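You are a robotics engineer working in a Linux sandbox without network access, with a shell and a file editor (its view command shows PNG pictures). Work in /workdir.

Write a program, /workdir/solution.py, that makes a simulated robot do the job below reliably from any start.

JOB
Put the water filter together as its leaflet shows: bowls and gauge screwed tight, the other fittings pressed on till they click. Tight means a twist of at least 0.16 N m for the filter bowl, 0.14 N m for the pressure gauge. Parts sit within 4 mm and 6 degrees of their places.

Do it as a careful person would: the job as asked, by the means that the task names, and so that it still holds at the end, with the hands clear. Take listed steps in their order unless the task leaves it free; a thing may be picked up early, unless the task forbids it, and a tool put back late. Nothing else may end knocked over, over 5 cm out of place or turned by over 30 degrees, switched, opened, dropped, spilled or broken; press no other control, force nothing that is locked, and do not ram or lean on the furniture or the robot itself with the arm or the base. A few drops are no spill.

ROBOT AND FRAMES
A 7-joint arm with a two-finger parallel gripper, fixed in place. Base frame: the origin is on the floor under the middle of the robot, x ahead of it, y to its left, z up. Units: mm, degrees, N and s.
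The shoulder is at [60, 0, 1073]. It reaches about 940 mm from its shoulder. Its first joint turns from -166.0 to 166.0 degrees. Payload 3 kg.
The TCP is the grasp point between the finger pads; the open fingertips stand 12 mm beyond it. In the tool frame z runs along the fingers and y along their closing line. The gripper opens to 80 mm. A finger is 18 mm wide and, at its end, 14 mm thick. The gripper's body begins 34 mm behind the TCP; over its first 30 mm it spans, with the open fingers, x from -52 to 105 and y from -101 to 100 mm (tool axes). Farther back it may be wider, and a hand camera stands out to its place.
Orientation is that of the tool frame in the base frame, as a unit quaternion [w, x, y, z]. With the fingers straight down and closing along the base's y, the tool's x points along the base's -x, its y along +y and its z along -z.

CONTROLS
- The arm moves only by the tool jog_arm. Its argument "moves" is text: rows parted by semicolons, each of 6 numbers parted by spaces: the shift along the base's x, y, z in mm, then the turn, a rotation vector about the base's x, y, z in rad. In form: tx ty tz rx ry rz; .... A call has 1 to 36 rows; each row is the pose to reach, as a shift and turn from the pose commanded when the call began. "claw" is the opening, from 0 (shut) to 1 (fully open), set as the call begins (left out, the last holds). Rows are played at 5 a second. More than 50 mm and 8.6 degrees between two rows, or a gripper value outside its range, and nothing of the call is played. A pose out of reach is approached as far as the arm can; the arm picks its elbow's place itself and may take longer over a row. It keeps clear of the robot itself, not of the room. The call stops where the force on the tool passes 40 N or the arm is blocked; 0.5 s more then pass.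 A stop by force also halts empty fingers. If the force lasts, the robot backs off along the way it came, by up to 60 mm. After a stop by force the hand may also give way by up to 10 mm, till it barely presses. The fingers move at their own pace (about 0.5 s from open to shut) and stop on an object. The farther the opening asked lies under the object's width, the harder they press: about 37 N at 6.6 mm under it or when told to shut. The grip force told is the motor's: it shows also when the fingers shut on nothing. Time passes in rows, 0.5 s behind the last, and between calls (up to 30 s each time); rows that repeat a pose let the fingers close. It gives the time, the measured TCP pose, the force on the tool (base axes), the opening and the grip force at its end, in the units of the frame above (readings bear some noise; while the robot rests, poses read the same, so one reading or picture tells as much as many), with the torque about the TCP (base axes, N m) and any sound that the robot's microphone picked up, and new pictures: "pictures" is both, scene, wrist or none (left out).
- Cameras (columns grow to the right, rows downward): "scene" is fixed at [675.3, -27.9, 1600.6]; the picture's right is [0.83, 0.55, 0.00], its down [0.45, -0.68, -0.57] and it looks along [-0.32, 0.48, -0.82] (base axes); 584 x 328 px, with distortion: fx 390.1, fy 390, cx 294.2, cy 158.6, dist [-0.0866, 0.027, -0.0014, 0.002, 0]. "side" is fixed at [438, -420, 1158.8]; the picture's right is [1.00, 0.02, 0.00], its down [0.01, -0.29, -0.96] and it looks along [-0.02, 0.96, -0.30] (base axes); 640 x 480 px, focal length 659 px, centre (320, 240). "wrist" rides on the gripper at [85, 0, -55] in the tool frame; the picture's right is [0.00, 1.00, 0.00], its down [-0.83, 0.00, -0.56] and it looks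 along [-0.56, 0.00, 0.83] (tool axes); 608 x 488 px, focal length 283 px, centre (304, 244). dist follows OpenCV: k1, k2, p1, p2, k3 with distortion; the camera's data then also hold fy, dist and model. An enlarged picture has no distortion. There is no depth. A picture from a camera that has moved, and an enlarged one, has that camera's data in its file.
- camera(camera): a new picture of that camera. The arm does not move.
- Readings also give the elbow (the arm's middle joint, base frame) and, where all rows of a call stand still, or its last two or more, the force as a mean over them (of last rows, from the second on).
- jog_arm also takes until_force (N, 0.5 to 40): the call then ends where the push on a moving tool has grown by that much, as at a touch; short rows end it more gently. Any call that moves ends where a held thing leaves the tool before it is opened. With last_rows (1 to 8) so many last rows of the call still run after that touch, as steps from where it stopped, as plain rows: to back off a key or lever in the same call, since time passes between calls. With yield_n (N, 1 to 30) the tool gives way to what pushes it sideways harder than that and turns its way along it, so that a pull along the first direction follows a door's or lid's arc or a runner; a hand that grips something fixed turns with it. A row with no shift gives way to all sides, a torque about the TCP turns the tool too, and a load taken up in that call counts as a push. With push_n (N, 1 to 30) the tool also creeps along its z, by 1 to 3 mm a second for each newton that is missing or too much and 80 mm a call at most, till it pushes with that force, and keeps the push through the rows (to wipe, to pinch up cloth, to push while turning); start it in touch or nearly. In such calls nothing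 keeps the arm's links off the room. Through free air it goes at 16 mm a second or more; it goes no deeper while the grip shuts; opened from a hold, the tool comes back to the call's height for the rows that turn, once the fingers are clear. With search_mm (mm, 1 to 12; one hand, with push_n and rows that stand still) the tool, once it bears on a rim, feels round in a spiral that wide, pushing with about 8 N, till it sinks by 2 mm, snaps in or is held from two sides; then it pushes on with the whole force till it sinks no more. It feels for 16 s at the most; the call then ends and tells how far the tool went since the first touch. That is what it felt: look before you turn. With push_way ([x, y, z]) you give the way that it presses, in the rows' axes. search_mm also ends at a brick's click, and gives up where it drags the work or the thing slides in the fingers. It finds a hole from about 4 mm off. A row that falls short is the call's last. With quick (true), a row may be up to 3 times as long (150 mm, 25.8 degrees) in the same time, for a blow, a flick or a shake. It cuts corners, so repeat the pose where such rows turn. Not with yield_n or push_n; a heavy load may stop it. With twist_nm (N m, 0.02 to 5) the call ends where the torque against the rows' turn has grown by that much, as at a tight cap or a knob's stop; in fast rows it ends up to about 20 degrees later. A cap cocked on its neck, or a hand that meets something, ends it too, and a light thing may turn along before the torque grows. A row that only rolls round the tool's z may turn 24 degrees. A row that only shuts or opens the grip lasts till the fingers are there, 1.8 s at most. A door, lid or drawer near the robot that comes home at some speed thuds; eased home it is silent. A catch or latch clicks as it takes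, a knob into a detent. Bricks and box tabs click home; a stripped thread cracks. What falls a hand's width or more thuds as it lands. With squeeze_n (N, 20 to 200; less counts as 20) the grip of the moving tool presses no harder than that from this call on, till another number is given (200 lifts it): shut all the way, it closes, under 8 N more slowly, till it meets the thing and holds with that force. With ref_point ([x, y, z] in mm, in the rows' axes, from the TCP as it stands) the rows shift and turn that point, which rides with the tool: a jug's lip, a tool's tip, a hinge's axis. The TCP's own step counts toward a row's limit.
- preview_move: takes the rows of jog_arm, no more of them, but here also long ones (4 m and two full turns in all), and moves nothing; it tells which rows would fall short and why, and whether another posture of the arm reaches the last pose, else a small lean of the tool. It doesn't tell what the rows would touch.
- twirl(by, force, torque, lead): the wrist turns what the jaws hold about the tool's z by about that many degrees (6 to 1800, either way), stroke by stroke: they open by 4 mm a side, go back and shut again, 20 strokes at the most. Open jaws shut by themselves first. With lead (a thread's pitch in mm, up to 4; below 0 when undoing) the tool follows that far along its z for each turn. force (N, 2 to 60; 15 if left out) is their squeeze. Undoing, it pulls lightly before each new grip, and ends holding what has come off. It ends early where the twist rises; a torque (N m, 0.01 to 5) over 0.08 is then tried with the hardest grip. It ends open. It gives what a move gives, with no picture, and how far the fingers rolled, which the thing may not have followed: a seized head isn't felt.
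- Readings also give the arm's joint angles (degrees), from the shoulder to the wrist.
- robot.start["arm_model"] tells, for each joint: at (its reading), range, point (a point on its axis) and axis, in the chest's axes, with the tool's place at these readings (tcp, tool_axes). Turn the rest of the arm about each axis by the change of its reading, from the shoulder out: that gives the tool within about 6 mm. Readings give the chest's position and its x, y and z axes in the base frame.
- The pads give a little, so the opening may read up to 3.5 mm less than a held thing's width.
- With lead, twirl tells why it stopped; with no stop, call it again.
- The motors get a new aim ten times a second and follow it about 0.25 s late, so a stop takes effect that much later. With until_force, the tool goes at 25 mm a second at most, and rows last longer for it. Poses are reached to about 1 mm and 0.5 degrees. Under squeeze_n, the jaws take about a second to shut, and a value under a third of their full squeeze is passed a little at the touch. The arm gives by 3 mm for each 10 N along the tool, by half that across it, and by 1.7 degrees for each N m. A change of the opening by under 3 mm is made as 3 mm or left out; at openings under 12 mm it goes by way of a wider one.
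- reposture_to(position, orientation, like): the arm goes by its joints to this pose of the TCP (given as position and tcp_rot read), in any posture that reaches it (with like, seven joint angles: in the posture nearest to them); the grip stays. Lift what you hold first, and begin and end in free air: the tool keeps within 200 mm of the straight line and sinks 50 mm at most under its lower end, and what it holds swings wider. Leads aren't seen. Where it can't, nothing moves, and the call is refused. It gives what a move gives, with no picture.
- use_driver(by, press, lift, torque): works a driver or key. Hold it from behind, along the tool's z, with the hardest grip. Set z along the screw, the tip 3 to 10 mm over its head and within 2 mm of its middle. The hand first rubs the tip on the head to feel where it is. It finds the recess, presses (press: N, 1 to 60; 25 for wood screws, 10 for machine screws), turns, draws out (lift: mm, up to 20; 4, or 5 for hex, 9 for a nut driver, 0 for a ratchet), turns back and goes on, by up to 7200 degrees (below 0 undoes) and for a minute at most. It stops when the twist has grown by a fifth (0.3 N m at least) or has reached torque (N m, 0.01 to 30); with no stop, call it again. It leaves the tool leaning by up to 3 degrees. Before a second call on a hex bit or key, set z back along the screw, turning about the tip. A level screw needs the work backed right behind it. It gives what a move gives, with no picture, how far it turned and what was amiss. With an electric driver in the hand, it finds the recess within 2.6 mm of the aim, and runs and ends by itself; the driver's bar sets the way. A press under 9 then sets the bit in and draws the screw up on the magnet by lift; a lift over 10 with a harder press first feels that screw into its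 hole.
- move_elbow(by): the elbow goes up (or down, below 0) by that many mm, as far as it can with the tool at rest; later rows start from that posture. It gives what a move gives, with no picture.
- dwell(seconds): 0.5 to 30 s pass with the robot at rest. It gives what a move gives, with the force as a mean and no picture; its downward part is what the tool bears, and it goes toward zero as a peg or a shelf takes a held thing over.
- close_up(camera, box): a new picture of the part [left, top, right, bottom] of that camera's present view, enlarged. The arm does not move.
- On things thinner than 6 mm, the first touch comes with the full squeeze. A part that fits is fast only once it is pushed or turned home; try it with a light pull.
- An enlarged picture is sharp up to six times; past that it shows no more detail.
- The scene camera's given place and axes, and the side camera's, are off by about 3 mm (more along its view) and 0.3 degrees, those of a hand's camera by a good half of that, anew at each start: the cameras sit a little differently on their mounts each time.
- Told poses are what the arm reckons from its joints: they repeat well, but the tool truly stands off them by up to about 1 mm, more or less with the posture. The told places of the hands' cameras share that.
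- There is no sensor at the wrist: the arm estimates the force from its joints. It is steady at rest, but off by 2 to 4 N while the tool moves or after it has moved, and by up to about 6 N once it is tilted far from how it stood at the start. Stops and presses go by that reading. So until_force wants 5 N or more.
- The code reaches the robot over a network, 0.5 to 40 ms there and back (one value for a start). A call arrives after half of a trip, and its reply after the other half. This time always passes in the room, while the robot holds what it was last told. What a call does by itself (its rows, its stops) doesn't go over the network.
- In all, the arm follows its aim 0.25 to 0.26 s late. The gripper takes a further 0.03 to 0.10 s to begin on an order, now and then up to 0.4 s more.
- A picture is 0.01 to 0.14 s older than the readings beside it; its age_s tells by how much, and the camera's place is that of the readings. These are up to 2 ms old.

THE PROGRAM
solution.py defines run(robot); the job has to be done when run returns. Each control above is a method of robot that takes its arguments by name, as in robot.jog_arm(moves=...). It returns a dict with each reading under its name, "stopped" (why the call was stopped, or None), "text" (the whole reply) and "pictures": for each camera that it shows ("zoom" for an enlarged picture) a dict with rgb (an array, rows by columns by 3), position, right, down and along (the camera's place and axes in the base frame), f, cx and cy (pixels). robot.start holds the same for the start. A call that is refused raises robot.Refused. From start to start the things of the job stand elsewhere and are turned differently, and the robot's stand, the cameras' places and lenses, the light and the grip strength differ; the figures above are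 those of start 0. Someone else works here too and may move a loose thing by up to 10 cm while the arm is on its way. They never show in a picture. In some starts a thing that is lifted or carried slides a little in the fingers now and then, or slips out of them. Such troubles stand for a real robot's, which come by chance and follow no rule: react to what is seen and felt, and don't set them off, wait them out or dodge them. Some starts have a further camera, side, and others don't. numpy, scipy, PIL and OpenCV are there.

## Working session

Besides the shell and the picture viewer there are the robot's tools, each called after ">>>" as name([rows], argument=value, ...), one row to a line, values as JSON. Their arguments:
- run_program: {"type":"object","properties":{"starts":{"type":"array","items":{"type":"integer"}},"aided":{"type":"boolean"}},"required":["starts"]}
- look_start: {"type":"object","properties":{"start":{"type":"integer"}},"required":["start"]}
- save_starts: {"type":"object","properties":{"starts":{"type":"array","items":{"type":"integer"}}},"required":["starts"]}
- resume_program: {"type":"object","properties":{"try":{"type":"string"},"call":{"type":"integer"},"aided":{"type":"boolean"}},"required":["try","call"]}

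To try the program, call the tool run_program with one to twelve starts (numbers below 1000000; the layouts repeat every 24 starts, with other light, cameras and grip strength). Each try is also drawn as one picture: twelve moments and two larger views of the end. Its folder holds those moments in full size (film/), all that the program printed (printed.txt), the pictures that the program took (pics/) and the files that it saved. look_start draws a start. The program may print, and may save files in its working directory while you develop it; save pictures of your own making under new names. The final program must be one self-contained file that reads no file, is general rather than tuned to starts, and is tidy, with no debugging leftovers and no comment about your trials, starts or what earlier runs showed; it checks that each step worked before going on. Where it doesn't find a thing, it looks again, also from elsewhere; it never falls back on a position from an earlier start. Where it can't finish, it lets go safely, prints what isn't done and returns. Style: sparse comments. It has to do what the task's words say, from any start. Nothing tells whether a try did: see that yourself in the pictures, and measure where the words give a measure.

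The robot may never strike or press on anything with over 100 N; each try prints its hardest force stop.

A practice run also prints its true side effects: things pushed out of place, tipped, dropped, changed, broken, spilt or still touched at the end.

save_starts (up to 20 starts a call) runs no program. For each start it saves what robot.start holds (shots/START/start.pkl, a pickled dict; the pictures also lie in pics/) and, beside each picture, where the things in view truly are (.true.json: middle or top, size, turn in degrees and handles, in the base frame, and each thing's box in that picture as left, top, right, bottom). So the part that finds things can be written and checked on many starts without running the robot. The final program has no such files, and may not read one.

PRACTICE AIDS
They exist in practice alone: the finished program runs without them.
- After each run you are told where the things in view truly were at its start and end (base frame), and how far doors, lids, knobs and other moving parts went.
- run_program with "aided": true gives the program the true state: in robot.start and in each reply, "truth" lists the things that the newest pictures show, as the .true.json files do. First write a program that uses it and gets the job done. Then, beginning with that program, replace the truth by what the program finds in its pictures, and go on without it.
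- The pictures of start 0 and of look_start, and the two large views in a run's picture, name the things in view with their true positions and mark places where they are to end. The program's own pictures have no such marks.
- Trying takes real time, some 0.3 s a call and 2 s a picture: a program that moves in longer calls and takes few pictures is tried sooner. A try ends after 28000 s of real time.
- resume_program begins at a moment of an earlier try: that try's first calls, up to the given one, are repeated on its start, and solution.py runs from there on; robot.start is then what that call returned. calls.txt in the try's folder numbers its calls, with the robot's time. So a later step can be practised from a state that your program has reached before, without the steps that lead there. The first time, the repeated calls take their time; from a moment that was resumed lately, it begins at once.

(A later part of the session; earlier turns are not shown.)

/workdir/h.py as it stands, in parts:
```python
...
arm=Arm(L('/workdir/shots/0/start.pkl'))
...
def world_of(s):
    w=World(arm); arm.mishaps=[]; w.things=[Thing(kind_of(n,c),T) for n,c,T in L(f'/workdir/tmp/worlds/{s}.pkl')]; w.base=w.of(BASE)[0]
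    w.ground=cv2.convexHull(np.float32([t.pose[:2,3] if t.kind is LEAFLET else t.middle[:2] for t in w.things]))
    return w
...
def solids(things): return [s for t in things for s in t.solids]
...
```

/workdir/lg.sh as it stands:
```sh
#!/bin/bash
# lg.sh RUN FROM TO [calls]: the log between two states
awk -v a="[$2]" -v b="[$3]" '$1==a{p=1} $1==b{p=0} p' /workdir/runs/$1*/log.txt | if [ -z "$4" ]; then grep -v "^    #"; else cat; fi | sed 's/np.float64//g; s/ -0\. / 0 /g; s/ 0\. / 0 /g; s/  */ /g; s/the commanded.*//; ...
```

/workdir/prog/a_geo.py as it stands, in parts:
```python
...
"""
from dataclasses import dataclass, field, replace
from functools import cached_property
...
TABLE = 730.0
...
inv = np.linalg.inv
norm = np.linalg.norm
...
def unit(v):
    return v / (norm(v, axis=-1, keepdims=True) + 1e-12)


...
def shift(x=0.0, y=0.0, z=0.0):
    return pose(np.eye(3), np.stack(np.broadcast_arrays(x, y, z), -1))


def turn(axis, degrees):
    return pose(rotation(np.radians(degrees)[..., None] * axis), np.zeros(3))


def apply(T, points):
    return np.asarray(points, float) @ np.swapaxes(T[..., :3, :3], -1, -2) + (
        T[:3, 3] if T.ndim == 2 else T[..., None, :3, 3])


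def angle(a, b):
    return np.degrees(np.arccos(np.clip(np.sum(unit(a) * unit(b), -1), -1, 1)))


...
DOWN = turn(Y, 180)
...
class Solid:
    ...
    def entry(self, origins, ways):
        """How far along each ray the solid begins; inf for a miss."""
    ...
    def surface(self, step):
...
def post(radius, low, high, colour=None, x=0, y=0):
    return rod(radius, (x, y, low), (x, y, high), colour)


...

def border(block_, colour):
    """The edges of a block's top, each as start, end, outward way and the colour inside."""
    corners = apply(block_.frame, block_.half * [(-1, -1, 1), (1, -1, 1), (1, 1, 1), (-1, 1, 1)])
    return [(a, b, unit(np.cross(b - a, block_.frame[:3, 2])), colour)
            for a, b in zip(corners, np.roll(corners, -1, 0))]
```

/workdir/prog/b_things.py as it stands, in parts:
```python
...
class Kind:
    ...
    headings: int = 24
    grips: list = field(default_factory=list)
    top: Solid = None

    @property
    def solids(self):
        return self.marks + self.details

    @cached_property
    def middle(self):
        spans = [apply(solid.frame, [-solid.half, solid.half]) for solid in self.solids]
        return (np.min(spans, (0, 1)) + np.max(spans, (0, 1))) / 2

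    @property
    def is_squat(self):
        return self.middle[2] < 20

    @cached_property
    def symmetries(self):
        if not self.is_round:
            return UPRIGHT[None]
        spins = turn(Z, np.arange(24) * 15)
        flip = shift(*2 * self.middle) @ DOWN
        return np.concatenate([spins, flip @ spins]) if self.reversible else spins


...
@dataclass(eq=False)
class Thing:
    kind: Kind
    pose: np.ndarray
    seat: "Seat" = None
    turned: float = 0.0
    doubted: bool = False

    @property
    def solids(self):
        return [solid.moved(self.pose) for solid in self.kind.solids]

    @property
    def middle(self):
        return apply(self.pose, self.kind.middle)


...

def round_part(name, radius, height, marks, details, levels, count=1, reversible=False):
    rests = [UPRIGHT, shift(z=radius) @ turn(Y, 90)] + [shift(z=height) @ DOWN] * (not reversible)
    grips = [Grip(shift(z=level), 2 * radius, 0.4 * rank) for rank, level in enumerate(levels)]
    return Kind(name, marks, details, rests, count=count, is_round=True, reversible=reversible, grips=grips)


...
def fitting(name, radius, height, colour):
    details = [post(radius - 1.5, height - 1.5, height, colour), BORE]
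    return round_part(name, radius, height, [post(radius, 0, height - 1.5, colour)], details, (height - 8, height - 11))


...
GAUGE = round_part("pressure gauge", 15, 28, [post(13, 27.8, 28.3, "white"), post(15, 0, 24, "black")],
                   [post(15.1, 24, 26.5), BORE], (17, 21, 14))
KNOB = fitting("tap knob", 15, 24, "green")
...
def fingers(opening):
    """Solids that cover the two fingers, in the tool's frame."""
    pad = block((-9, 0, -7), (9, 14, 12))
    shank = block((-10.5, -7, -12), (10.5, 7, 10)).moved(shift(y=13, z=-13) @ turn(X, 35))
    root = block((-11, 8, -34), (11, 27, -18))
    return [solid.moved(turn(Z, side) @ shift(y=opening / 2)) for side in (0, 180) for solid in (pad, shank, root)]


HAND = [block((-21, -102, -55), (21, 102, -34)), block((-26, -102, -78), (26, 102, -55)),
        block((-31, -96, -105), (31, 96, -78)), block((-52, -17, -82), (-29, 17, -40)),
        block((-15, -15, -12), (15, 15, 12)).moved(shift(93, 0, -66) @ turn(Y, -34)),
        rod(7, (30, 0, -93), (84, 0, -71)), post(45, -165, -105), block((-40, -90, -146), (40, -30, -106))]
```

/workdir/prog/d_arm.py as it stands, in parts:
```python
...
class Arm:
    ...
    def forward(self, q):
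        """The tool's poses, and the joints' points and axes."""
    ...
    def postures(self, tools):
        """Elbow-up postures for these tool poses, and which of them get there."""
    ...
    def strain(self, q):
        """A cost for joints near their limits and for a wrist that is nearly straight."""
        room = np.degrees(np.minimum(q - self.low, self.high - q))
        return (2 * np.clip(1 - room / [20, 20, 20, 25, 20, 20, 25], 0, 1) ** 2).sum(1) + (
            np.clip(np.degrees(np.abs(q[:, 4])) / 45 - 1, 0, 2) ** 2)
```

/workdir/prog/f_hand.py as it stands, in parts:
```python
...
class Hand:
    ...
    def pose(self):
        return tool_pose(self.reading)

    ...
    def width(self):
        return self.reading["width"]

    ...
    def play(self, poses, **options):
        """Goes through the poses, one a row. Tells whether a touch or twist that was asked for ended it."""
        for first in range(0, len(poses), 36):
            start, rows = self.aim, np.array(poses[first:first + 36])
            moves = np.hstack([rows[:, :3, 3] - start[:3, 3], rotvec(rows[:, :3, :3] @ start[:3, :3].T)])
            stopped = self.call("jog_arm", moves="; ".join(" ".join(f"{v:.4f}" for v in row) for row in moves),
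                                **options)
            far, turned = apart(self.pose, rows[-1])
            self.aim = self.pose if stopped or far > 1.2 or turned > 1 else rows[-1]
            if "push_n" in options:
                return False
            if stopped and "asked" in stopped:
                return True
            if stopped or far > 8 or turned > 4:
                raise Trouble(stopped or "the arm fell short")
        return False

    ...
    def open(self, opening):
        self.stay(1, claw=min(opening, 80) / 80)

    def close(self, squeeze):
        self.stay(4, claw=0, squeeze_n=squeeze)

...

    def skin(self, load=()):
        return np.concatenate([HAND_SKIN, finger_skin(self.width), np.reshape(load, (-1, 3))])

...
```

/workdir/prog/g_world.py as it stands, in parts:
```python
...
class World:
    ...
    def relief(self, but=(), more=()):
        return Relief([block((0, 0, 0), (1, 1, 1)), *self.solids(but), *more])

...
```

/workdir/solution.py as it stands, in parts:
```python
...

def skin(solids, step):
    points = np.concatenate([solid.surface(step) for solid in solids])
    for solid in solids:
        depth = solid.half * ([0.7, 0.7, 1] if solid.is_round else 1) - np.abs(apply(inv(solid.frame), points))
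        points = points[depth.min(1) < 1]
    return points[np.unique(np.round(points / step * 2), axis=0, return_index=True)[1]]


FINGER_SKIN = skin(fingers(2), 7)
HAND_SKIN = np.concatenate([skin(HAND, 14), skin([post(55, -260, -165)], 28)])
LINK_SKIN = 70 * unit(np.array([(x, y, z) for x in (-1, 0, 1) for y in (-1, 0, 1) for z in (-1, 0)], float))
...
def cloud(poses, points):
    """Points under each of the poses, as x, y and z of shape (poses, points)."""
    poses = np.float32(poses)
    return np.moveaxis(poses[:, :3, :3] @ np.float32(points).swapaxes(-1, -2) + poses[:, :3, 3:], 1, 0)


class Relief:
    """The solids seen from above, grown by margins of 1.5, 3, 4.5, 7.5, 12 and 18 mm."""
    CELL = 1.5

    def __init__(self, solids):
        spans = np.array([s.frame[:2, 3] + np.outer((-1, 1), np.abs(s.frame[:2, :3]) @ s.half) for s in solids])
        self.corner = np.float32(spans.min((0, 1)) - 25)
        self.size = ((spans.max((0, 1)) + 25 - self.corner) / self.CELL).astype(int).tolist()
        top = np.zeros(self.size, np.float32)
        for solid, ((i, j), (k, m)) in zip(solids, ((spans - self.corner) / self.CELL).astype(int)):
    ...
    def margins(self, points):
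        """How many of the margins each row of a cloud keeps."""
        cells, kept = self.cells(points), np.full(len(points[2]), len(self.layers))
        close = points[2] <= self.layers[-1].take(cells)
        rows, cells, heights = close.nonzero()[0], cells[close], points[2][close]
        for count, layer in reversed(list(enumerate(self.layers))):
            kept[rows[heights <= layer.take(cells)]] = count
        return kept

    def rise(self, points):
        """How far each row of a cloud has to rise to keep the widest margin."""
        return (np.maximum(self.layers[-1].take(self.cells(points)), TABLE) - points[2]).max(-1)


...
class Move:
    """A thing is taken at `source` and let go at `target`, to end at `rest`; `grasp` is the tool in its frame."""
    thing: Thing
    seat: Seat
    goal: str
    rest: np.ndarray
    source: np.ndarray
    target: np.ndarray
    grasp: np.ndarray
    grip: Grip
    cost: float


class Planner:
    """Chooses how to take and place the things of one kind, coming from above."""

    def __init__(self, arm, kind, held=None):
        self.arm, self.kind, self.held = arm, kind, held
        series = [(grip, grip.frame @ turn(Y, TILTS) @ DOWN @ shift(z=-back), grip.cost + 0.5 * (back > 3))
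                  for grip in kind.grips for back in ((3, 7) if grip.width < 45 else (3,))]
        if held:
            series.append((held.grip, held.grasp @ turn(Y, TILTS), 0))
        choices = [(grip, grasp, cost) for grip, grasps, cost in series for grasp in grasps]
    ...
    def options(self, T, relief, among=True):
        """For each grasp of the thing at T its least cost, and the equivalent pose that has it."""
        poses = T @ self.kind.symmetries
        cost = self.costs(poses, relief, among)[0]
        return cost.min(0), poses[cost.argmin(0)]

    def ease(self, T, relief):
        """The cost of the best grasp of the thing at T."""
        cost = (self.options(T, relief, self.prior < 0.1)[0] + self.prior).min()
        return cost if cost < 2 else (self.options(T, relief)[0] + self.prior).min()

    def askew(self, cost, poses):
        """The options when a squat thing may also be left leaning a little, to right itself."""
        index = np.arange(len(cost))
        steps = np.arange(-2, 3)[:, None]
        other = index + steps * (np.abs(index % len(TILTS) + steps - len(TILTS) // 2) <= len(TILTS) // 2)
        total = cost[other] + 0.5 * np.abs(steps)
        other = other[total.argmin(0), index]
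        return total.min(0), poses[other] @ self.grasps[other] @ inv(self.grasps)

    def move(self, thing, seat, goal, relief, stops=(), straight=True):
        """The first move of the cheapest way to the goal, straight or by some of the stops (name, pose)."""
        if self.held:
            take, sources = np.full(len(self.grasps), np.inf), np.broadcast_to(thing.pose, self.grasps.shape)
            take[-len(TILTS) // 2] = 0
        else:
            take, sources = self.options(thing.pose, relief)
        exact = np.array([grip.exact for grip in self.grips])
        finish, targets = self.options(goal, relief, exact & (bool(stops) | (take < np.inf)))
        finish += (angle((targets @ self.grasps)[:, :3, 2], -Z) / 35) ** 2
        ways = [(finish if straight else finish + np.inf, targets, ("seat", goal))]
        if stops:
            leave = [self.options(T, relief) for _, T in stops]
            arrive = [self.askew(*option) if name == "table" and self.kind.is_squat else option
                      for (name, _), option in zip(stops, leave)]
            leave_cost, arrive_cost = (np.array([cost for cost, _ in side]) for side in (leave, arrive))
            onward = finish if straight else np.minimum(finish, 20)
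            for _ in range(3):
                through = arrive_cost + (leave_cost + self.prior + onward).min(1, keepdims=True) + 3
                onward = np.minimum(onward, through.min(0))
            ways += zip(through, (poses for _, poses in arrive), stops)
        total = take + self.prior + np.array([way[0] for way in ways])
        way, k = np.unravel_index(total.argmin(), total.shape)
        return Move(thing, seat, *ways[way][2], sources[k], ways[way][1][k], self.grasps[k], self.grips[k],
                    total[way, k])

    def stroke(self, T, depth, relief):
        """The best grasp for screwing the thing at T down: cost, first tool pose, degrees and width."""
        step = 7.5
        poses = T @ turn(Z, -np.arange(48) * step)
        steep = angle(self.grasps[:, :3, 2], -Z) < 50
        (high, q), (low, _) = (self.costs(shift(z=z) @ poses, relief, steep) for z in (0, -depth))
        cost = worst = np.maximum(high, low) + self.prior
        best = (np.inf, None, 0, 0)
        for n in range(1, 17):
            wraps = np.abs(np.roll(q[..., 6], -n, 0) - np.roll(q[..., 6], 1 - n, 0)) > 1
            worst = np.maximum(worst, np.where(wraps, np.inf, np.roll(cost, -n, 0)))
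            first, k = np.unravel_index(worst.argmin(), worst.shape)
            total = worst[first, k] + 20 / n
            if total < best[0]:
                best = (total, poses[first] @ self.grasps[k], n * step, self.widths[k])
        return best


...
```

```bash
cd /workdir && f(){ grep -v "^\[" runs/022_start$1/log.txt | grep -v "^    #" | grep -B$3 -A$4 "TROUBLE $2" | sed 's/np.float64//g; s/ -0\. / 0 /g; s/ 0\. / 0 /g; s/  */ /g' | cut -c1-140; echo; }; f 49 "the filter base" 3 3; f 52 "\(not to\|no room\|the filter bowl\)" 2 3; f 54 "the filter bowl" 4 3;  f 56 "the \(filter bowl\|drain\)" 2 2; f 57 "the seal" 2 4; f 58 "the tap" 2 4
```

```text
screw filter bowl
 follow filter base True score 0.50 share 0.27 moved [ 0.3 -0.2 0 ] 0.2 err [-0.2 3.3 0 ] tilt 0.0/0 yaw -98.7/-99.0
 follow filter base False score 0.21 share 0.26 moved [0. 0 0.] 0.0 err [ 3.8 -1.7 0 ] tilt 0.0/0 yaw -98.7/-101.0
TROUBLE the filter base isn't where it was
survey
 follow filter base True score 0.68 share 0.54 moved [-4.2 6.5 0 ] 1.9 err [-0.4 4.9 0 ] tilt 0.0/0 yaw -100.7/-101.0
 missing [] leaflets 1

survey
TROUBLE not to be seen: filter bowl
survey
 follow filter base True score 0.80 share 0.99 moved [-0.2 0.2 0 ] 0.0 err [-1.2 1.7 0 ] tilt 0.0/0 yaw -44.9/-45.0
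 missing [] leaflets 1
--
take filter bowl at [447.6 677.5 758.5] -> table cost 10.3 lean 15,75 grip 0
 follow filter bowl True score 0.65 share 0.69 moved [ 1.9 -3.5 0 ] 0.1 err [ 1.5 -1. 0.5] tilt 90.0/90 yaw -21.7/156.0
TROUBLE no room for the hand at the filter bowl
survey
 follow filter base True score 0.81 share 1.00 moved [-0.8 1.7 0 ] 0.0 err [-0.7 1.2 0 ] tilt 0.0/0 yaw -44.9/-45.0
 missing [] leaflets 1
--
take filter bowl at [118.4 574.5 758.5] -> seat cost 3.5 lean 52,37 grip 0
 follow filter bowl False score 0.12 share 0.81 moved [0. 0 0.] 0.0 err [ 5.4 13.5 0.5] tilt 90.0/90 yaw 150.0/-119.0
TROUBLE the filter bowl isn't where it was
survey
 follow filter base True score 0.76 share 0.77 moved [-1.2 1.4 0 ] 0.0 err [-0.4 1. 0 ] tilt 0.0/0 yaw -45.1/-45.0
 follow filter bowl False score 0.23 share 2.61 moved [0. 0 0.] 0.0 err [ 5.4 13.5 0.5] tilt 90.0/90 yaw 150.0/-119.0

 fit seat filter bowl score 0.54 share 0.55 by [-0.3 -0.3 -1.6] [ 0.1 -0.1 0 ] err [-0.8 0.5 -1.6] tilt 0.2/0 yaw -44.5/-3.0
 screwed 718
take filter bowl at [679.8 242.5 758.5] -> table cost 7.5 lean 0,0 grip 2
 follow filter bowl False score 0.09 share 0.72 moved [0. 0 0.] 0.0 err [-70.2 -17.5 0.5] tilt 90.0/90 yaw 147.2/-117.0
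TROUBLE the filter bowl isn't where it was
survey
 follow filter base True score 0.72 share 0.37 moved [ 0.5 0.8 0 ] 0.1 err [0.1 0.7 0 ] tilt 0.0/0 yaw -44.5/-45.0
 follow filter bowl False score 0.07 share 2.74 moved [0. 0 0.] 0.0 err [-70.2 -17.5 0.5] tilt 90.0/90 yaw 147.2/-117.0

take filter bowl at [409.7 649.4 758.5] -> seat cost 3.9 lean 45,44 grip 0
 follow filter bowl False score 0.16 share 0.86 moved [0. 0 0.] 0.0 err [-1.3 11.4 0.5] tilt 90.0/90 yaw 180.0/90.0
TROUBLE the filter bowl isn't where it was
survey
 follow filter base True score 0.75 share 0.60 moved [-2.8 -0.4 0 ] 0.1 err [-2.1 -0.6 0 ] tilt 0.0/0 yaw -45.1/-45.0
--
take filter bowl at [274.7 424.4 796. ] -> seat cost 0.0 lean 0,0 grip 0
 follow filter bowl False score 0.08 share 0.79 moved [0. 0 0.] 0.0 err [ 8.7 -9.6 0 ] tilt 0.0/0 yaw 0.0/77.0
TROUBLE the filter bowl isn't where it was
survey
 follow filter base True score 0.82 share 0.68 moved [-0.8 -0.4 0 ] 0.2 err [-1.9 -0.5 0 ] tilt 0.0/0 yaw -43.8/-44.0
--
take drain cap at [169.8 414.7 739.9] -> seat cost 5.9 lean 29,29 grip 0
 follow drain cap False score 0.00 share 0.53 moved [0. 0 0.] 0.0 err [-56.2 39.7 -0.1] tilt 0.0/0 yaw 0.0/-100.0
TROUBLE the drain cap isn't where it was
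survey
 follow filter base True score 0.78 share 0.48 moved [-2.6 -2. 0 ] 0.0 err [-2.1 -0.7 0 ] tilt 0.0/0 yaw -45.1/-45.0

take seal at [352.2 324. 736. ] -> seat cost 1.0 lean 0,0 grip 0
 follow seal True score 0.91 share 1.00 moved [-2.2 3.9 0 ] 0.0 err [-1.1 -0.1 0 ] tilt 0.0/0 yaw -0.0/163.0
TROUBLE the seal wasn't caught
survey
 follow filter base True score 0.79 share 0.99 moved [-0.3 -0.4 0 ] 0.0 err [ 1.6 -4.2 0 ] tilt 0.0/0 yaw -42.5/-42.0
 follow seal False score 0.00 share 4.00 moved [0. 0 0.] 0.0 err [ 46.9 -55.1 0 ] tilt 0.0/0 yaw -0.0/164.0
 missing [] leaflets 1

take tap knob at [664.6 294.3 741.9] -> seat cost 1.7 lean 22,22 grip 0
 follow tap knob True score 0.73 share 0.57 moved [-2.2 2.5 0 ] 0.0 err [-0.7 -1.2 -0.1] tilt 0.0/0 yaw -0.0/169.0
TROUBLE the tap knob wasn't caught
survey
 follow filter base True score 0.73 share 0.28 moved [ 0.1 -1.4 0 ] 0.0 err [-0. -3. 0.] tilt 0.0/0 yaw 41.7/42.0
 follow tap knob False score 0.00 share 2.44 moved [0. 0 0.] 0.0 err [-39.7 -49.2 -0.1] tilt 0.0/0 yaw -0.0/164.0
 missing [] leaflets 2
```

```bash
cd /workdir && grep -v "^\[" runs/022_start56/log.txt | grep -B13 "err \[ *8.7 *-9.6" | head -14 | sed 's/np.float64//g; s/ -0\. / 0 /g; s/ 0\. / 0 /g; s/  */ /g; s/the force on.*/TOUCH/' | cut -c1-150; python3 - <<'EOF'
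import re,glob,numpy as np
for f in sorted(glob.glob('/workdir/runs/022*/log.txt')):
    name=''
    for l in open(f):
        if l.startswith('deliver'): name=l.strip()
        if 'in hand' in l and 'err' in l:
            v=[np.array(x.split(),float) for x in re.findall(r'\[([^\]]*)\]',l)]
            if np.linalg.norm(v[-1])>4.5 or ('SLID' in l and (np.linalg.norm(v[0])>4.5 or np.linalg.norm(v[1])>4.5)): print(f[23:25],name,re.sub(' +',' ',l.strip())[8:100])
EOF
```

```text
 #180 t477.4 n4 {'claw': 0, 'squeeze_n': 200} p[349.8, 645.1, 761.0] F[-2.6, 1.7, 0.8] Tz0.08 w56.1 q3 4.1 
deliver filter bowl table
 #181 t482.8 n24 {} p[276.4, 426.3, 898.2] F[-4.1, -1.3, -0.7] Tz0.28 w56.1 q3 24.2 
 #182 t483.7 n2 {'pictures': 'wrist'} p[276.6, 426.4, 898.2] F[-4.0, -1.1, -0.8] Tz0.28 w56.1 q3 24.1 
 fit hand filter bowl score 0.34 share 0.49 by [-0.3 -1.2 -5. ] [-0.5 2. 0 ] 
 in hand: err [ 4. -3.2 2.4] tilt 0.3/5 yaw -134.9/77.0
 #183 t487.3 n15 {'until_force': 6} p[276.2, 427.0, 860.1] F[-3.2, -2.1, 2.4] Tz0.19 w56.1 q3 23.8 stopped in row 15: TOUCH
 #184 t488.2 n1 {'claw': 0.84} p[276.1, 427.0, 860.1] F[-3.3, -1.8, 2.2] Tz0.2 w67.1 q3 23.8 
 #185 t489.4 n3 {} p[276.6, 426.3, 920.7] F[-3.1, -0.9, 2.3] Tz0.17 w67.1 q3 25.7 
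take filter bowl at [274.7 424.4 796. ] -> seat cost 0.0 lean 0,0 grip 0
 #186 t490.7 n1 {'claw': 0.84} p[276.5, 426.4, 920.3] F[-3.1, -0.8, 2.2] Tz0.17 w67.1 q3 25.7 
 #187 t493.3 n10 {} p[275.3, 423.3, 911.6] F[-1.1, -0.7, -1.0] Tz0.13 w67.1 q3 31.4 
 #188 t494.2 n2 {'pictures': 'wrist'} p[275.2, 423.5, 911.6] F[-1.2, -0.6, -1.0] Tz0.13 w67.1 q3 31.4 
 follow filter bowl False score 0.08 share 0.79 moved [0. 0 0.] 0.0 err [ 8.7 -9.6 0 ] tilt 0.0/0 yaw 0.0/77.0
52 deliver tap knob seat  SLID [-0.2 0.1 0.7] turned [-0. 5.6 0. ] err [ 0.8 1.1 -1. ] tilt 5.5/0 yaw 58.2/-166.0
52 deliver inlet elbow table  SLID [ 1.6 -0.6 -1.6] turned [-0.9 -6.4 -1.2] err [ 0.2 -0.5 1. ] tilt 89.3/91 yaw -88.6/90
54 deliver filter bowl table  SLID [ 4.9 -0.3 0.3] turned [ 0. 0. -0.2] err [ 1.5 -1.3 -4.4] tilt 0.2/0 yaw 135.1/-169.0
54 deliver filter bowl table  SLID [ 4.3 -0. -1.9] turned [-0. 0.8 -0.1] err [-2. 2.7 2.1] tilt 90.9/90 yaw 136.8/41.0
55 deliver inlet elbow table  SLID [-0.1 0.5 -0.7] turned [-4. 2.8 -0.4] err [0. 0.4 0.2] tilt 94.3/93 yaw -90.6/89.0
56 deliver filter bowl table  err [ 4. -3.2 2.4] tilt 0.3/5 yaw -134.9/77.0
59 deliver inlet elbow table  SLID [-5.6 -0.7 2.3] turned [-0.4 9.1 0.2] err [-3.7 -4.9 -3.1] tilt 90.1/90 yaw 59.8/-120.
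59 deliver inlet elbow table  SLID [ 6.1 -0. -3.5] turned [ 0.3 -8.3 -0.9] err [ 0.6 -0.9 0.5] tilt 89.6/90 yaw -118.6/61
```

```bash
cd /workdir && for s in 49 51 52 58 60; do ./lg.sh 022_start$s 0 100 | grep -A14 "take spout" | grep -v "^\[\|fit hand\|deliver" | cut -c1-120; done
```

```text
take spout at [ 504.2 -105.5 814.4] -> seat cost 0.2 lean 0,0 grip 1
 follow spout True score 0.83 share 0.39 moved [ 0.5 -2.2 0 ] 1.6 err [ 0.8 0.8 -0.5] tilt 0.0/1 yaw -101.6/-102.0
 in hand: err [-0.2 2. -0.6] tilt 0.1/1 yaw -101.3/-102.0
 follow filter base None score 0.35 share 0.13 moved [0. 0 0.] 0.0 err [-1.3 0.6 0 ] tilt 0.0/0 yaw -101.3/-101.0
 follow filter base True score 0.69 share 0.27 moved [ 1.7 2. 0 ] 0.1 err [0.4 2.6 0 ] tilt 0.0/0 yaw -101.2/-101.0
 fit seat spout score 0.55 share 0.41 by [ -1.1 -0.3 -20.4] [ 0.1 -0.7 -0.9] err [ 0.7 3.7 -21. ] tilt 0.7/0 yaw -102.2/
take spout at [473.7 311. 814.4] -> seat cost 0.2 lean 0,0 grip 1
 follow spout True score 0.80 share 0.39 moved [ 1.7 -1.2 0 ] 0.6 err [ 1. -0.6 -0.5] tilt 0.0/1 yaw -58.9/-59.0
 in hand: SLID [2.1 0.1 0.7] turned [-0.8 1.5 0 ] err [ 1.8 -2.7 -0.7] tilt 1.8/1 yaw -50.0/-50.0
 follow filter base None score 0.47 share 0.13 moved [0. 0 0.] 0.0 err [-0.1 -0.6 0 ] tilt 0.0/0 yaw -49.8/-50.0
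 follow filter base True score 0.58 share 0.28 moved [ 0.2 1. 0 ] 0.2 err [0.1 0.4 0 ] tilt 0.0/0 yaw -49.6/-50.0
 fit seat spout score 0.56 share 0.43 by [ 0.1 -1.2 13.4] [ 0 0 -2.] err [ 0.1 -0.2 12.4] tilt 0.0/0 yaw -51.6/-53.0
take spout at [355.2 303.8 814.4] -> seat cost 0.3 lean 0,0 grip 1
 follow spout True score 0.86 share 0.38 moved [0.8 0.9 0 ] 0.3 err [ 1.3 1.2 -0.5] tilt 0.0/1 yaw -47.9/-47.0
 in hand: err [ 0.9 0 -0.1] tilt 0.6/1 yaw -47.3/-49.0
 follow filter base None score 0.35 share 0.13 moved [0. 0 0.] 0.0 err [1.5 0.1 0 ] tilt 0.0/0 yaw -47.5/-47.0
 follow filter base True score 0.66 share 0.28 moved [-1.5 1.9 0 ] 0.3 err [0.1 2. 0 ] tilt 0.0/0 yaw -47.2/-47.0
 fit seat spout score 0.52 share 0.41 by [-1. -1.3 20.3] [ 0.2 -0.3 -2.1] err [-0.8 2.6 19.5] tilt 0.4/0 yaw -49.3/-50.0
take spout at [488.6 237.1 814.4] -> seat cost 0.2 lean 0,0 grip 0
 follow spout True score 0.59 share 0.77 moved [1. 1.6 0 ] 0.2 err [ 1.1 -1.7 -0.5] tilt 0.0/1 yaw -45.3/-45.0
 in hand: SLID [ 0.8 0.4 -2.1] turned [-0.2 1.7 -0.1] err [0.6 0.7 1.3] tilt 1.8/1 yaw 41.3/42.0
 follow filter base True score 0.61 share 0.21 moved [-0.1 1. 0 ] 0.1 err [-1.1 0 0 ] tilt 0.0/0 yaw 41.9/42.0
 follow filter base True score 0.60 share 0.20 moved [0. 0 0.] 0.0 err [-1.1 0 0 ] tilt 0.0/0 yaw 41.9/42.0
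 fit seat spout score 0.47 share 0.83 by [ 0.7 -0.3 0.9] [0.2 0.7 2.7] err [ 1. 0.9 -0.5] tilt 0.7/0 yaw 44.6/45.0
take spout at [388.6 280.2 814.4] -> seat cost 0.4 lean 0,0 grip 1
 follow spout True score 0.76 share 0.39 moved [-1.6 2.7 0 ] 0.6 err [-0.7 1.3 -0.5] tilt 0.0/1 yaw -33.9/-34.0
 in hand: SLID [2.2 0.8 1.4] turned [-0. 0.8 1.3] err [ 0.7 -0.9 -1.9] tilt 0.8/2 yaw -49.5/-50.0
 follow filter base None score 0.48 share 0.14 moved [0. 0 0.] 0.0 err [ 0.4 -0.5 0 ] tilt 0.0/0 yaw -48.2/-48.0
 follow filter base True score 0.75 share 0.27 moved [-0.2 1.5 0 ] 0.1 err [0.2 1. 0 ] tilt 0.0/0 yaw -48.0/-48.0
 fit seat spout score 0.57 share 0.26 by [-0.5 -2.1 38.1] [-1. -0.5 -3.1] err [-0.1 0.8 37.3] tilt 1.1/0 yaw -51.1/-51.0
```

```bash
cd /workdir && cp -r prog prog_v1 && python3 - <<'EOF'
import re
def sub(f, a, b):
    s=open(f).read(); assert s.count(a)==1, (f,a,s.count(a)); open(f,'w').write(s.replace(a,b))
# geometry
sub('prog/a_geo.py','from dataclasses import','from contextlib import suppress\nfrom dataclasses import')
sub('prog/a_geo.py','''def border(block_''','''def skin(solids, step):
    """Points on the outside of the solids."""
    points = np.concatenate([solid.surface(step) for solid in solids])
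    for solid in solids:
        depth = solid.half * ([0.7, 0.7, 1] if solid.is_round else 1) - np.abs(apply(inv(solid.frame), points))
        points = points[depth.min(1) < 1]
    return points[np.unique(np.round(points / step * 2), axis=0, return_index=True)[1]]


def border(block_''')
s=open('prog/e_plan.py').read(); i=s.index('def skin('); j=s.index('FINGER_SKIN ='); open('prog/e_plan.py','w').write(s[:i]+s[j:])
# things
sub('prog/b_things.py','''    @cached_property
    def symmetries''','''    @cached_property
    def skin(self):
        return skin(self.solids, 8)

    @cached_property
    def tumbles(self):
        """Poses at any tilt and height, as on top of other things."""
        tilts = range(0, 91 if self.reversible else 181, 30 if self.is_squat or not self.is_round else 15)
        tilted = [turn(Y, tilt) @ turn(Z, spin) for tilt in tilts
                  for spin in ((0,) if self.is_round or tilt % 180 == 0 else (0, 90, 180, 270))]
        return [shift(z=lift - apply(T, self.skin)[:, 2].min()) @ T for T in tilted for lift in (0, 16, 32, 48)]

    @cached_property
    def symmetries''')
sub('prog/b_things.py','''class Thing:
    kind: Kind
    pose: np.ndarray
    seat: "Seat" = None
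    turned: float = 0.0
    doubted: bool = False
''','''class Thing:
    """A thing on a `seat` is `home` once it has been pressed on or screwed down."""
    kind: Kind
    pose: np.ndarray
    seat: "Seat" = None
    home: bool = False
    turned: float = 0.0
    doubts: int = 0
''')
sub('prog/b_things.py','''details, (height - 8, height - 11))''','''details,
                      (height - 8, height - 11, 5))''')
sub('prog/b_things.py','(17, 21, 14))','(17, 21, 14, 6))')
# hand
sub('prog/f_hand.py','''            self.aim = self.pose if stopped or far > 1.2 or turned > 1 else rows[-1]
            if "push_n" in options:
                return False
''','''            # Under a load the arm stands off its aim and comes back to it later.
            adrift = (far > 1.2 or turned > 1) and not options.keys() & {"claw", "twist_nm"}
            self.aim = self.pose if stopped or adrift else rows[-1]
            if "push_n" in options:
                return False
''')
sub('prog/f_hand.py','''    def close(self''','''    def release(self, width):
        """Opens around a fixed thing, and rocks a pad free if it has caught on that."""
        self.open(width + GAP)
        if norm(self.reading["ft_force"][:2]) > 4:
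            self.open(width + GAP / 2)
            self.play(list(self.aim @ turn(X, [1.5, 3, 3, 1.5, 0, -1.5, -3, -3, -1.5, 0, 0])))
            self.open(width + GAP)

    def close(self''')
EOF
cat > prog/e_plan.py <<'EOF'
# ---------------------------------------------------------------- planning

FINGER_SKIN = skin(fingers(2), 7)
HAND_SKIN = np.concatenate([skin(HAND, 14), skin([post(55, -260, -165)], 28)])
LINK_SKIN = 70 * unit(np.array([(x, y, z) for x in (-1, 0, 1) for y in (-1, 0, 1) for z in (-1, 0)], float))
GAP = 10
TILTS = np.arange(-24, 24) * 7.5


def finger_skin(opening):
    return FINGER_SKIN + np.sign(FINGER_SKIN) * Y * (np.asarray(opening)[..., None, None] / 2 - 1)


def cloud(poses, points):
    """Points under each of the poses, as x, y and z of shape (poses, points)."""
    poses = np.float32(poses)
    return np.moveaxis(poses[:, :3, :3] @ np.float32(points).swapaxes(-1, -2) + poses[:, :3, 3:], 1, 0)


class Relief:
    """The solids seen from above, grown by margins of 1.5, 3, 4.5, 7.5, 12 and 18 mm."""
    CELL = 1.5

    def __init__(self, solids):
        spans = np.array([s.frame[:2, 3] + np.outer((-1, 1), np.abs(s.frame[:2, :3]) @ s.half) for s in solids])
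        self.corner = np.float32(spans.min((0, 1)) - 25)
        self.size = ((spans.max((0, 1)) + 25 - self.corner) / self.CELL).astype(int).tolist()
        top = np.zeros(self.size, np.float32)
        for solid, ((i, j), (k, m)) in zip(solids, ((spans - self.corner) / self.CELL).astype(int)):
            spots = self.corner + (np.moveaxis(np.mgrid[i:k + 1, j:m + 1], 0, -1) + 0.5) * self.CELL
            heights = 2000 - solid.entry(np.insert(spots, 2, 2000, -1), -Z)
            top[i:k + 1, j:m + 1] = np.maximum(top[i:k + 1, j:m + 1], heights)
        self.layers = []
        for cells in (1, 1, 1, 2, 3, 4):
            disc = np.uint8(np.hypot(*np.ogrid[-cells:cells + 1, -cells:cells + 1]) < cells + 0.3)
            top = cv2.dilate(top, disc) + 0.6 * cells * self.CELL
            self.layers.append(top)

    def cells(self, points):
        i, j = (np.clip((points[k] - self.corner[k]) / self.CELL, 0, self.size[k] - 1).astype(np.int32) for k in (0, 1))
        return i * self.size[1] + j

    def margins(self, points):
        """How many of the margins each row of a cloud keeps."""
        cells, kept = self.cells(points), np.full(len(points[2]), len(self.layers))
        close = points[2] <= self.layers[-1].take(cells)
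        rows, cells, heights = close.nonzero()[0], cells[close], points[2][close]
        for count, layer in reversed(list(enumerate(self.layers))):
            kept[rows[heights <= layer.take(cells)]] = count
        return kept

    def rise(self, points):
        """How far each row of a cloud has to rise to keep the widest margin."""
        return (np.maximum(self.layers[-1].take(self.cells(points)), TABLE) - points[2]).max(-1)


@dataclass(eq=False)
class Move:
    """A thing is taken at `source` and let go at `target`, to end at `rest`; `grasp` is the tool in its frame.

    The goal is "seat", "stub" or "table". With no grip the thing is dragged.
    """
    thing: Thing
    seat: Seat
    goal: str
    rest: np.ndarray
    source: np.ndarray
    target: np.ndarray
    grasp: np.ndarray
    grip: Grip
    cost: float


class Planner:
    """Chooses how to take and place the things of one kind, coming from above."""

    def __init__(self, arm, kind, held=None):
        self.arm, self.kind, self.held = arm, kind, held
        series = [(grip, grip.frame @ turn(Y, TILTS) @ DOWN @ shift(z=-back),
                   grip.cost + (back > 3) * (0.5 if grip.width < 45 else 2))
                  for grip in kind.grips for back in (3, 7)]
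        if held:
            series.append((held.grip, held.grasp @ turn(Y, TILTS), 0))
        choices = [(grip, grasp, cost) for grip, grasps, cost in series for grasp in grasps]
        self.grips, self.grasps, self.prior = map(np.array, zip(*choices))
        self.widths = np.array([grip.width for grip in self.grips])

    def costs(self, tools, openings, T, relief, among=True):
        """The cost of each tool pose at the thing that stands at T, and the postures."""
        lean, slope = angle(tools[..., :3, 2], -Z), np.abs(90 - angle(tools[..., :3, 1], Z))
        openings = np.broadcast_to(openings, lean.shape)
        live = np.nonzero((lean < 92) & (slope < 20) & among)
        cost, q = np.full(lean.shape, np.inf), np.zeros(lean.shape + (7,))
        own = Relief(Thing(self.kind, T).solids)
        for batch in np.array_split(np.transpose(live), len(live[0]) // 200 + 1):
            batch = tuple(batch.T)
            cost[batch] = self.crowding(tools[batch], openings[batch], relief, own)
        live = cost < np.inf
        q[live], reached = self.arm.postures(tools[live])
        joints = self.arm.forward(q[live])[1]
        links = np.concatenate([joints[:, 4:5] + share * (joints[:, 3:4] - joints[:, 4:5]) + LINK_SKIN
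                                for share in (0, 0.2, 0.4)], 1)
        cost[live] += np.where(reached & (relief.rise(links.transpose(2, 0, 1)) < 0), self.arm.strain(q[live]), np.inf)
        for mishap in self.arm.mishaps:
            cost += 2 * ((norm(tools[..., :2, 3] - mishap[:2, 3], axis=-1) < 25)
                         & (np.abs(tools[..., :3, :3] - mishap[:3, :3]).max((-1, -2)) < 0.2))
        return cost + (lean / 45) ** 2 + (slope / 10) ** 2, q

    @staticmethod
    def crowding(tools, openings, relief, own):
        tips = cloud(tools, finger_skin(openings))
        cost = np.array([np.inf, 6, 2, 0.7, 0.2, 0, 0])[relief.margins(tips)]
        cost[(own.margins(tips) == 0) | (tips[2].min(1) < TABLE + 1.5)] = np.inf
        free = cost < np.inf
        body = cloud(tools[free], HAND_SKIN)
        cost[free] += (np.array([np.inf, np.inf, np.inf, 3, 1, 0.3, 0])[relief.margins(body)]
                       + np.array([np.inf, np.inf, 2, 0.5, 0, 0, 0])[own.margins(body)]
                       + np.interp(body[2].min(1) - TABLE, (4, 15), (2, 0), left=np.inf))
        return cost

    def options(self, T, relief, among=True):
        """For each grasp of the thing at T its least cost, and the equivalent pose that has it."""
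        poses = T @ self.kind.symmetries
        cost = self.costs(poses[:, None] @ self.grasps, self.widths + GAP, T, relief, among)[0]
        return cost.min(0), poses[cost.argmin(0)]

    def ease(self, T, relief):
        """The cost of the best grasp of the thing at T."""
        cost = (self.options(T, relief, self.prior < 0.1)[0] + self.prior).min()
        return cost if cost < 2 else (self.options(T, relief)[0] + self.prior).min()

    def askew(self, cost, poses):
        """The options when a squat thing may also be left leaning a little, to right itself."""
        index, steps = np.arange(len(cost)), np.arange(-3, 4)[:, None]
        other = index - index % len(TILTS) + (index + steps) % len(TILTS)
        total = cost[other] + np.array([4, 1, 0.5, 0])[3 - np.abs(steps)]
        other = other[total.argmin(0), index]
        return total.min(0), poses[other] @ self.grasps[other] @ inv(self.grasps)

    def move(self, thing, seat, goal, relief, stops=(), straight=True):
        """The first move of the cheapest way to the goal, straight or by some of the stops (name, pose)."""
        if self.held:
            take, sources = np.full(len(self.grasps), np.inf), np.broadcast_to(thing.pose, self.grasps.shape)
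            take[-len(TILTS) // 2] = 0
        else:
            take, sources = self.options(thing.pose, relief)
        exact = np.array([grip.exact for grip in self.grips])
        finish, targets = self.options(goal, relief, exact & (bool(stops) | (take < np.inf)))
        finish += (angle((targets @ self.grasps)[:, :3, 2], -Z) / 35) ** 2
        ways = [(finish if straight else finish + np.inf, targets, ("seat" if seat else "table", goal))]
        if stops:
            leave = [self.options(T, relief) for _, T in stops]
            arrive = [self.askew(*option) if name == "table" and self.kind.is_squat else option
                      for (name, _), option in zip(stops, leave)]
            leave_cost, arrive_cost = (np.array([cost for cost, _ in side]) for side in (leave, arrive))
            onward = finish if straight else np.minimum(finish, 20)
            for _ in range(4):
                through = arrive_cost + (leave_cost + self.prior + onward).min(1, keepdims=True) + 3
                onward = np.minimum(onward, through.min(0))
            ways += zip(through, (poses for _, poses in arrive), stops)
        total = take + self.prior + np.array([way[0] for way in ways])
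        way, k = np.unravel_index(total.argmin(), total.shape)
        return Move(thing, seat, *ways[way][2], sources[k], ways[way][1][k], self.grasps[k], self.grips[k],
                    total[way, k])

    def drag(self, thing, relief, ahead, allowed):
        """The best stroke of the fingertips on top of a thing to where it can be taken among the things `ahead`."""
        points = apply(thing.pose, skin(self.kind.solids, 3))
        top = points[points[:, 2] > points[:, 2].max() - 1.5].mean(0)
        top[2] = points[:, 2].max() + 3
        tools = (turn(Z, np.arange(24) * 15)[:, None] @ turn(Y, np.arange(-3, 4) * 15) @ DOWN).reshape(-1, 4, 4)
        tools = shift(*top) @ tools @ shift(9 * np.sign(tools[:, 2, 0].round(2)), 0, -12)
        best = Move(thing, None, "table", *[None] * 5, np.inf)
        for way in turn(Z, np.arange(24) * 15)[:, :3, 0]:
            starts = shift(*-5 * way) @ tools
            cost = self.costs(starts, 0, thing.pose, relief)[0]
            for distance in range(15, 200, 15):
                step = shift(*distance * way)
                T = step @ thing.pose
                if not allowed(T) or not relief.margins(cloud(shift(z=[4]) @ T, self.kind.skin))[0]:
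                    break
                cost = np.maximum(cost, self.costs(step @ starts, 0, T, relief, cost < np.inf)[0])
                total = cost.min() + distance / 20
                if total >= best.cost:
                    break
                total += self.ease(T, ahead)
                if total < best.cost:
                    best = Move(thing, None, "table", T, thing.pose, T, inv(thing.pose) @ starts[cost.argmin()], None,
                                total)
        return best

    def stroke(self, T, depth, relief):
        """The best grasp for screwing the thing at T down: cost, first tool pose, degrees and width."""
        step = 7.5
        tools = (T @ turn(Z, -np.arange(48) * step))[:, None] @ self.grasps
        steep = angle(self.grasps[:, :3, 2], -Z) < 50
        (high, q), (low, _) = (self.costs(level @ tools, self.widths + GAP, level @ T, relief, steep)
                               for level in shift(z=[0, -depth]))
        cost = worst = np.maximum(high, low) + self.prior
        best = (np.inf, None, 0, 0)
        for n in range(1, 17):
            wraps = np.abs(np.roll(q[..., 6], -n, 0) - np.roll(q[..., 6], 1 - n, 0)) > 1
            worst = np.maximum(worst, np.where(wraps, np.inf, np.roll(cost, -n, 0)))
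            first, k = np.unravel_index(worst.argmin(), worst.shape)
            total = worst[first, k] + 20 / n
            if total < best[0]:
                best = (total, tools[first, k], n * step, self.widths[k])
        return best
EOF
python3 - <<'EOF'
exec(open('/workdir/h.py').read())
for s in range(24):
    w=world_of(s); o=w.base.pose[:2,3]-[60,0]; print(s,'r%.0f a%.0f'%(norm(o),angle(o,w.base.pose[:2,1])),end=' | ')
EOF
```

```text
0 r665 a4 | 1 r635 a11 | 2 r619 a173 | 3 r722 a14 | 4 r643 a18 | 5 r614 a5 | 6 r564 a5 | 7 r665 a4 | 8 r612 a0 | 9 r570 a14 | 10 r643 a89 | 11 r669 a8 | 12 r581 a7 | 13 r718 a15 | 14 r631 a4 | 15 r750 a157 | 16 r677 a12 | 17 r615 a4 | 18 r664 a4 | 19 r690 a17 | 20 r730 a12 | 21 r613 a6 | 22 r705 a3 | 23 r754 a38 | 
```

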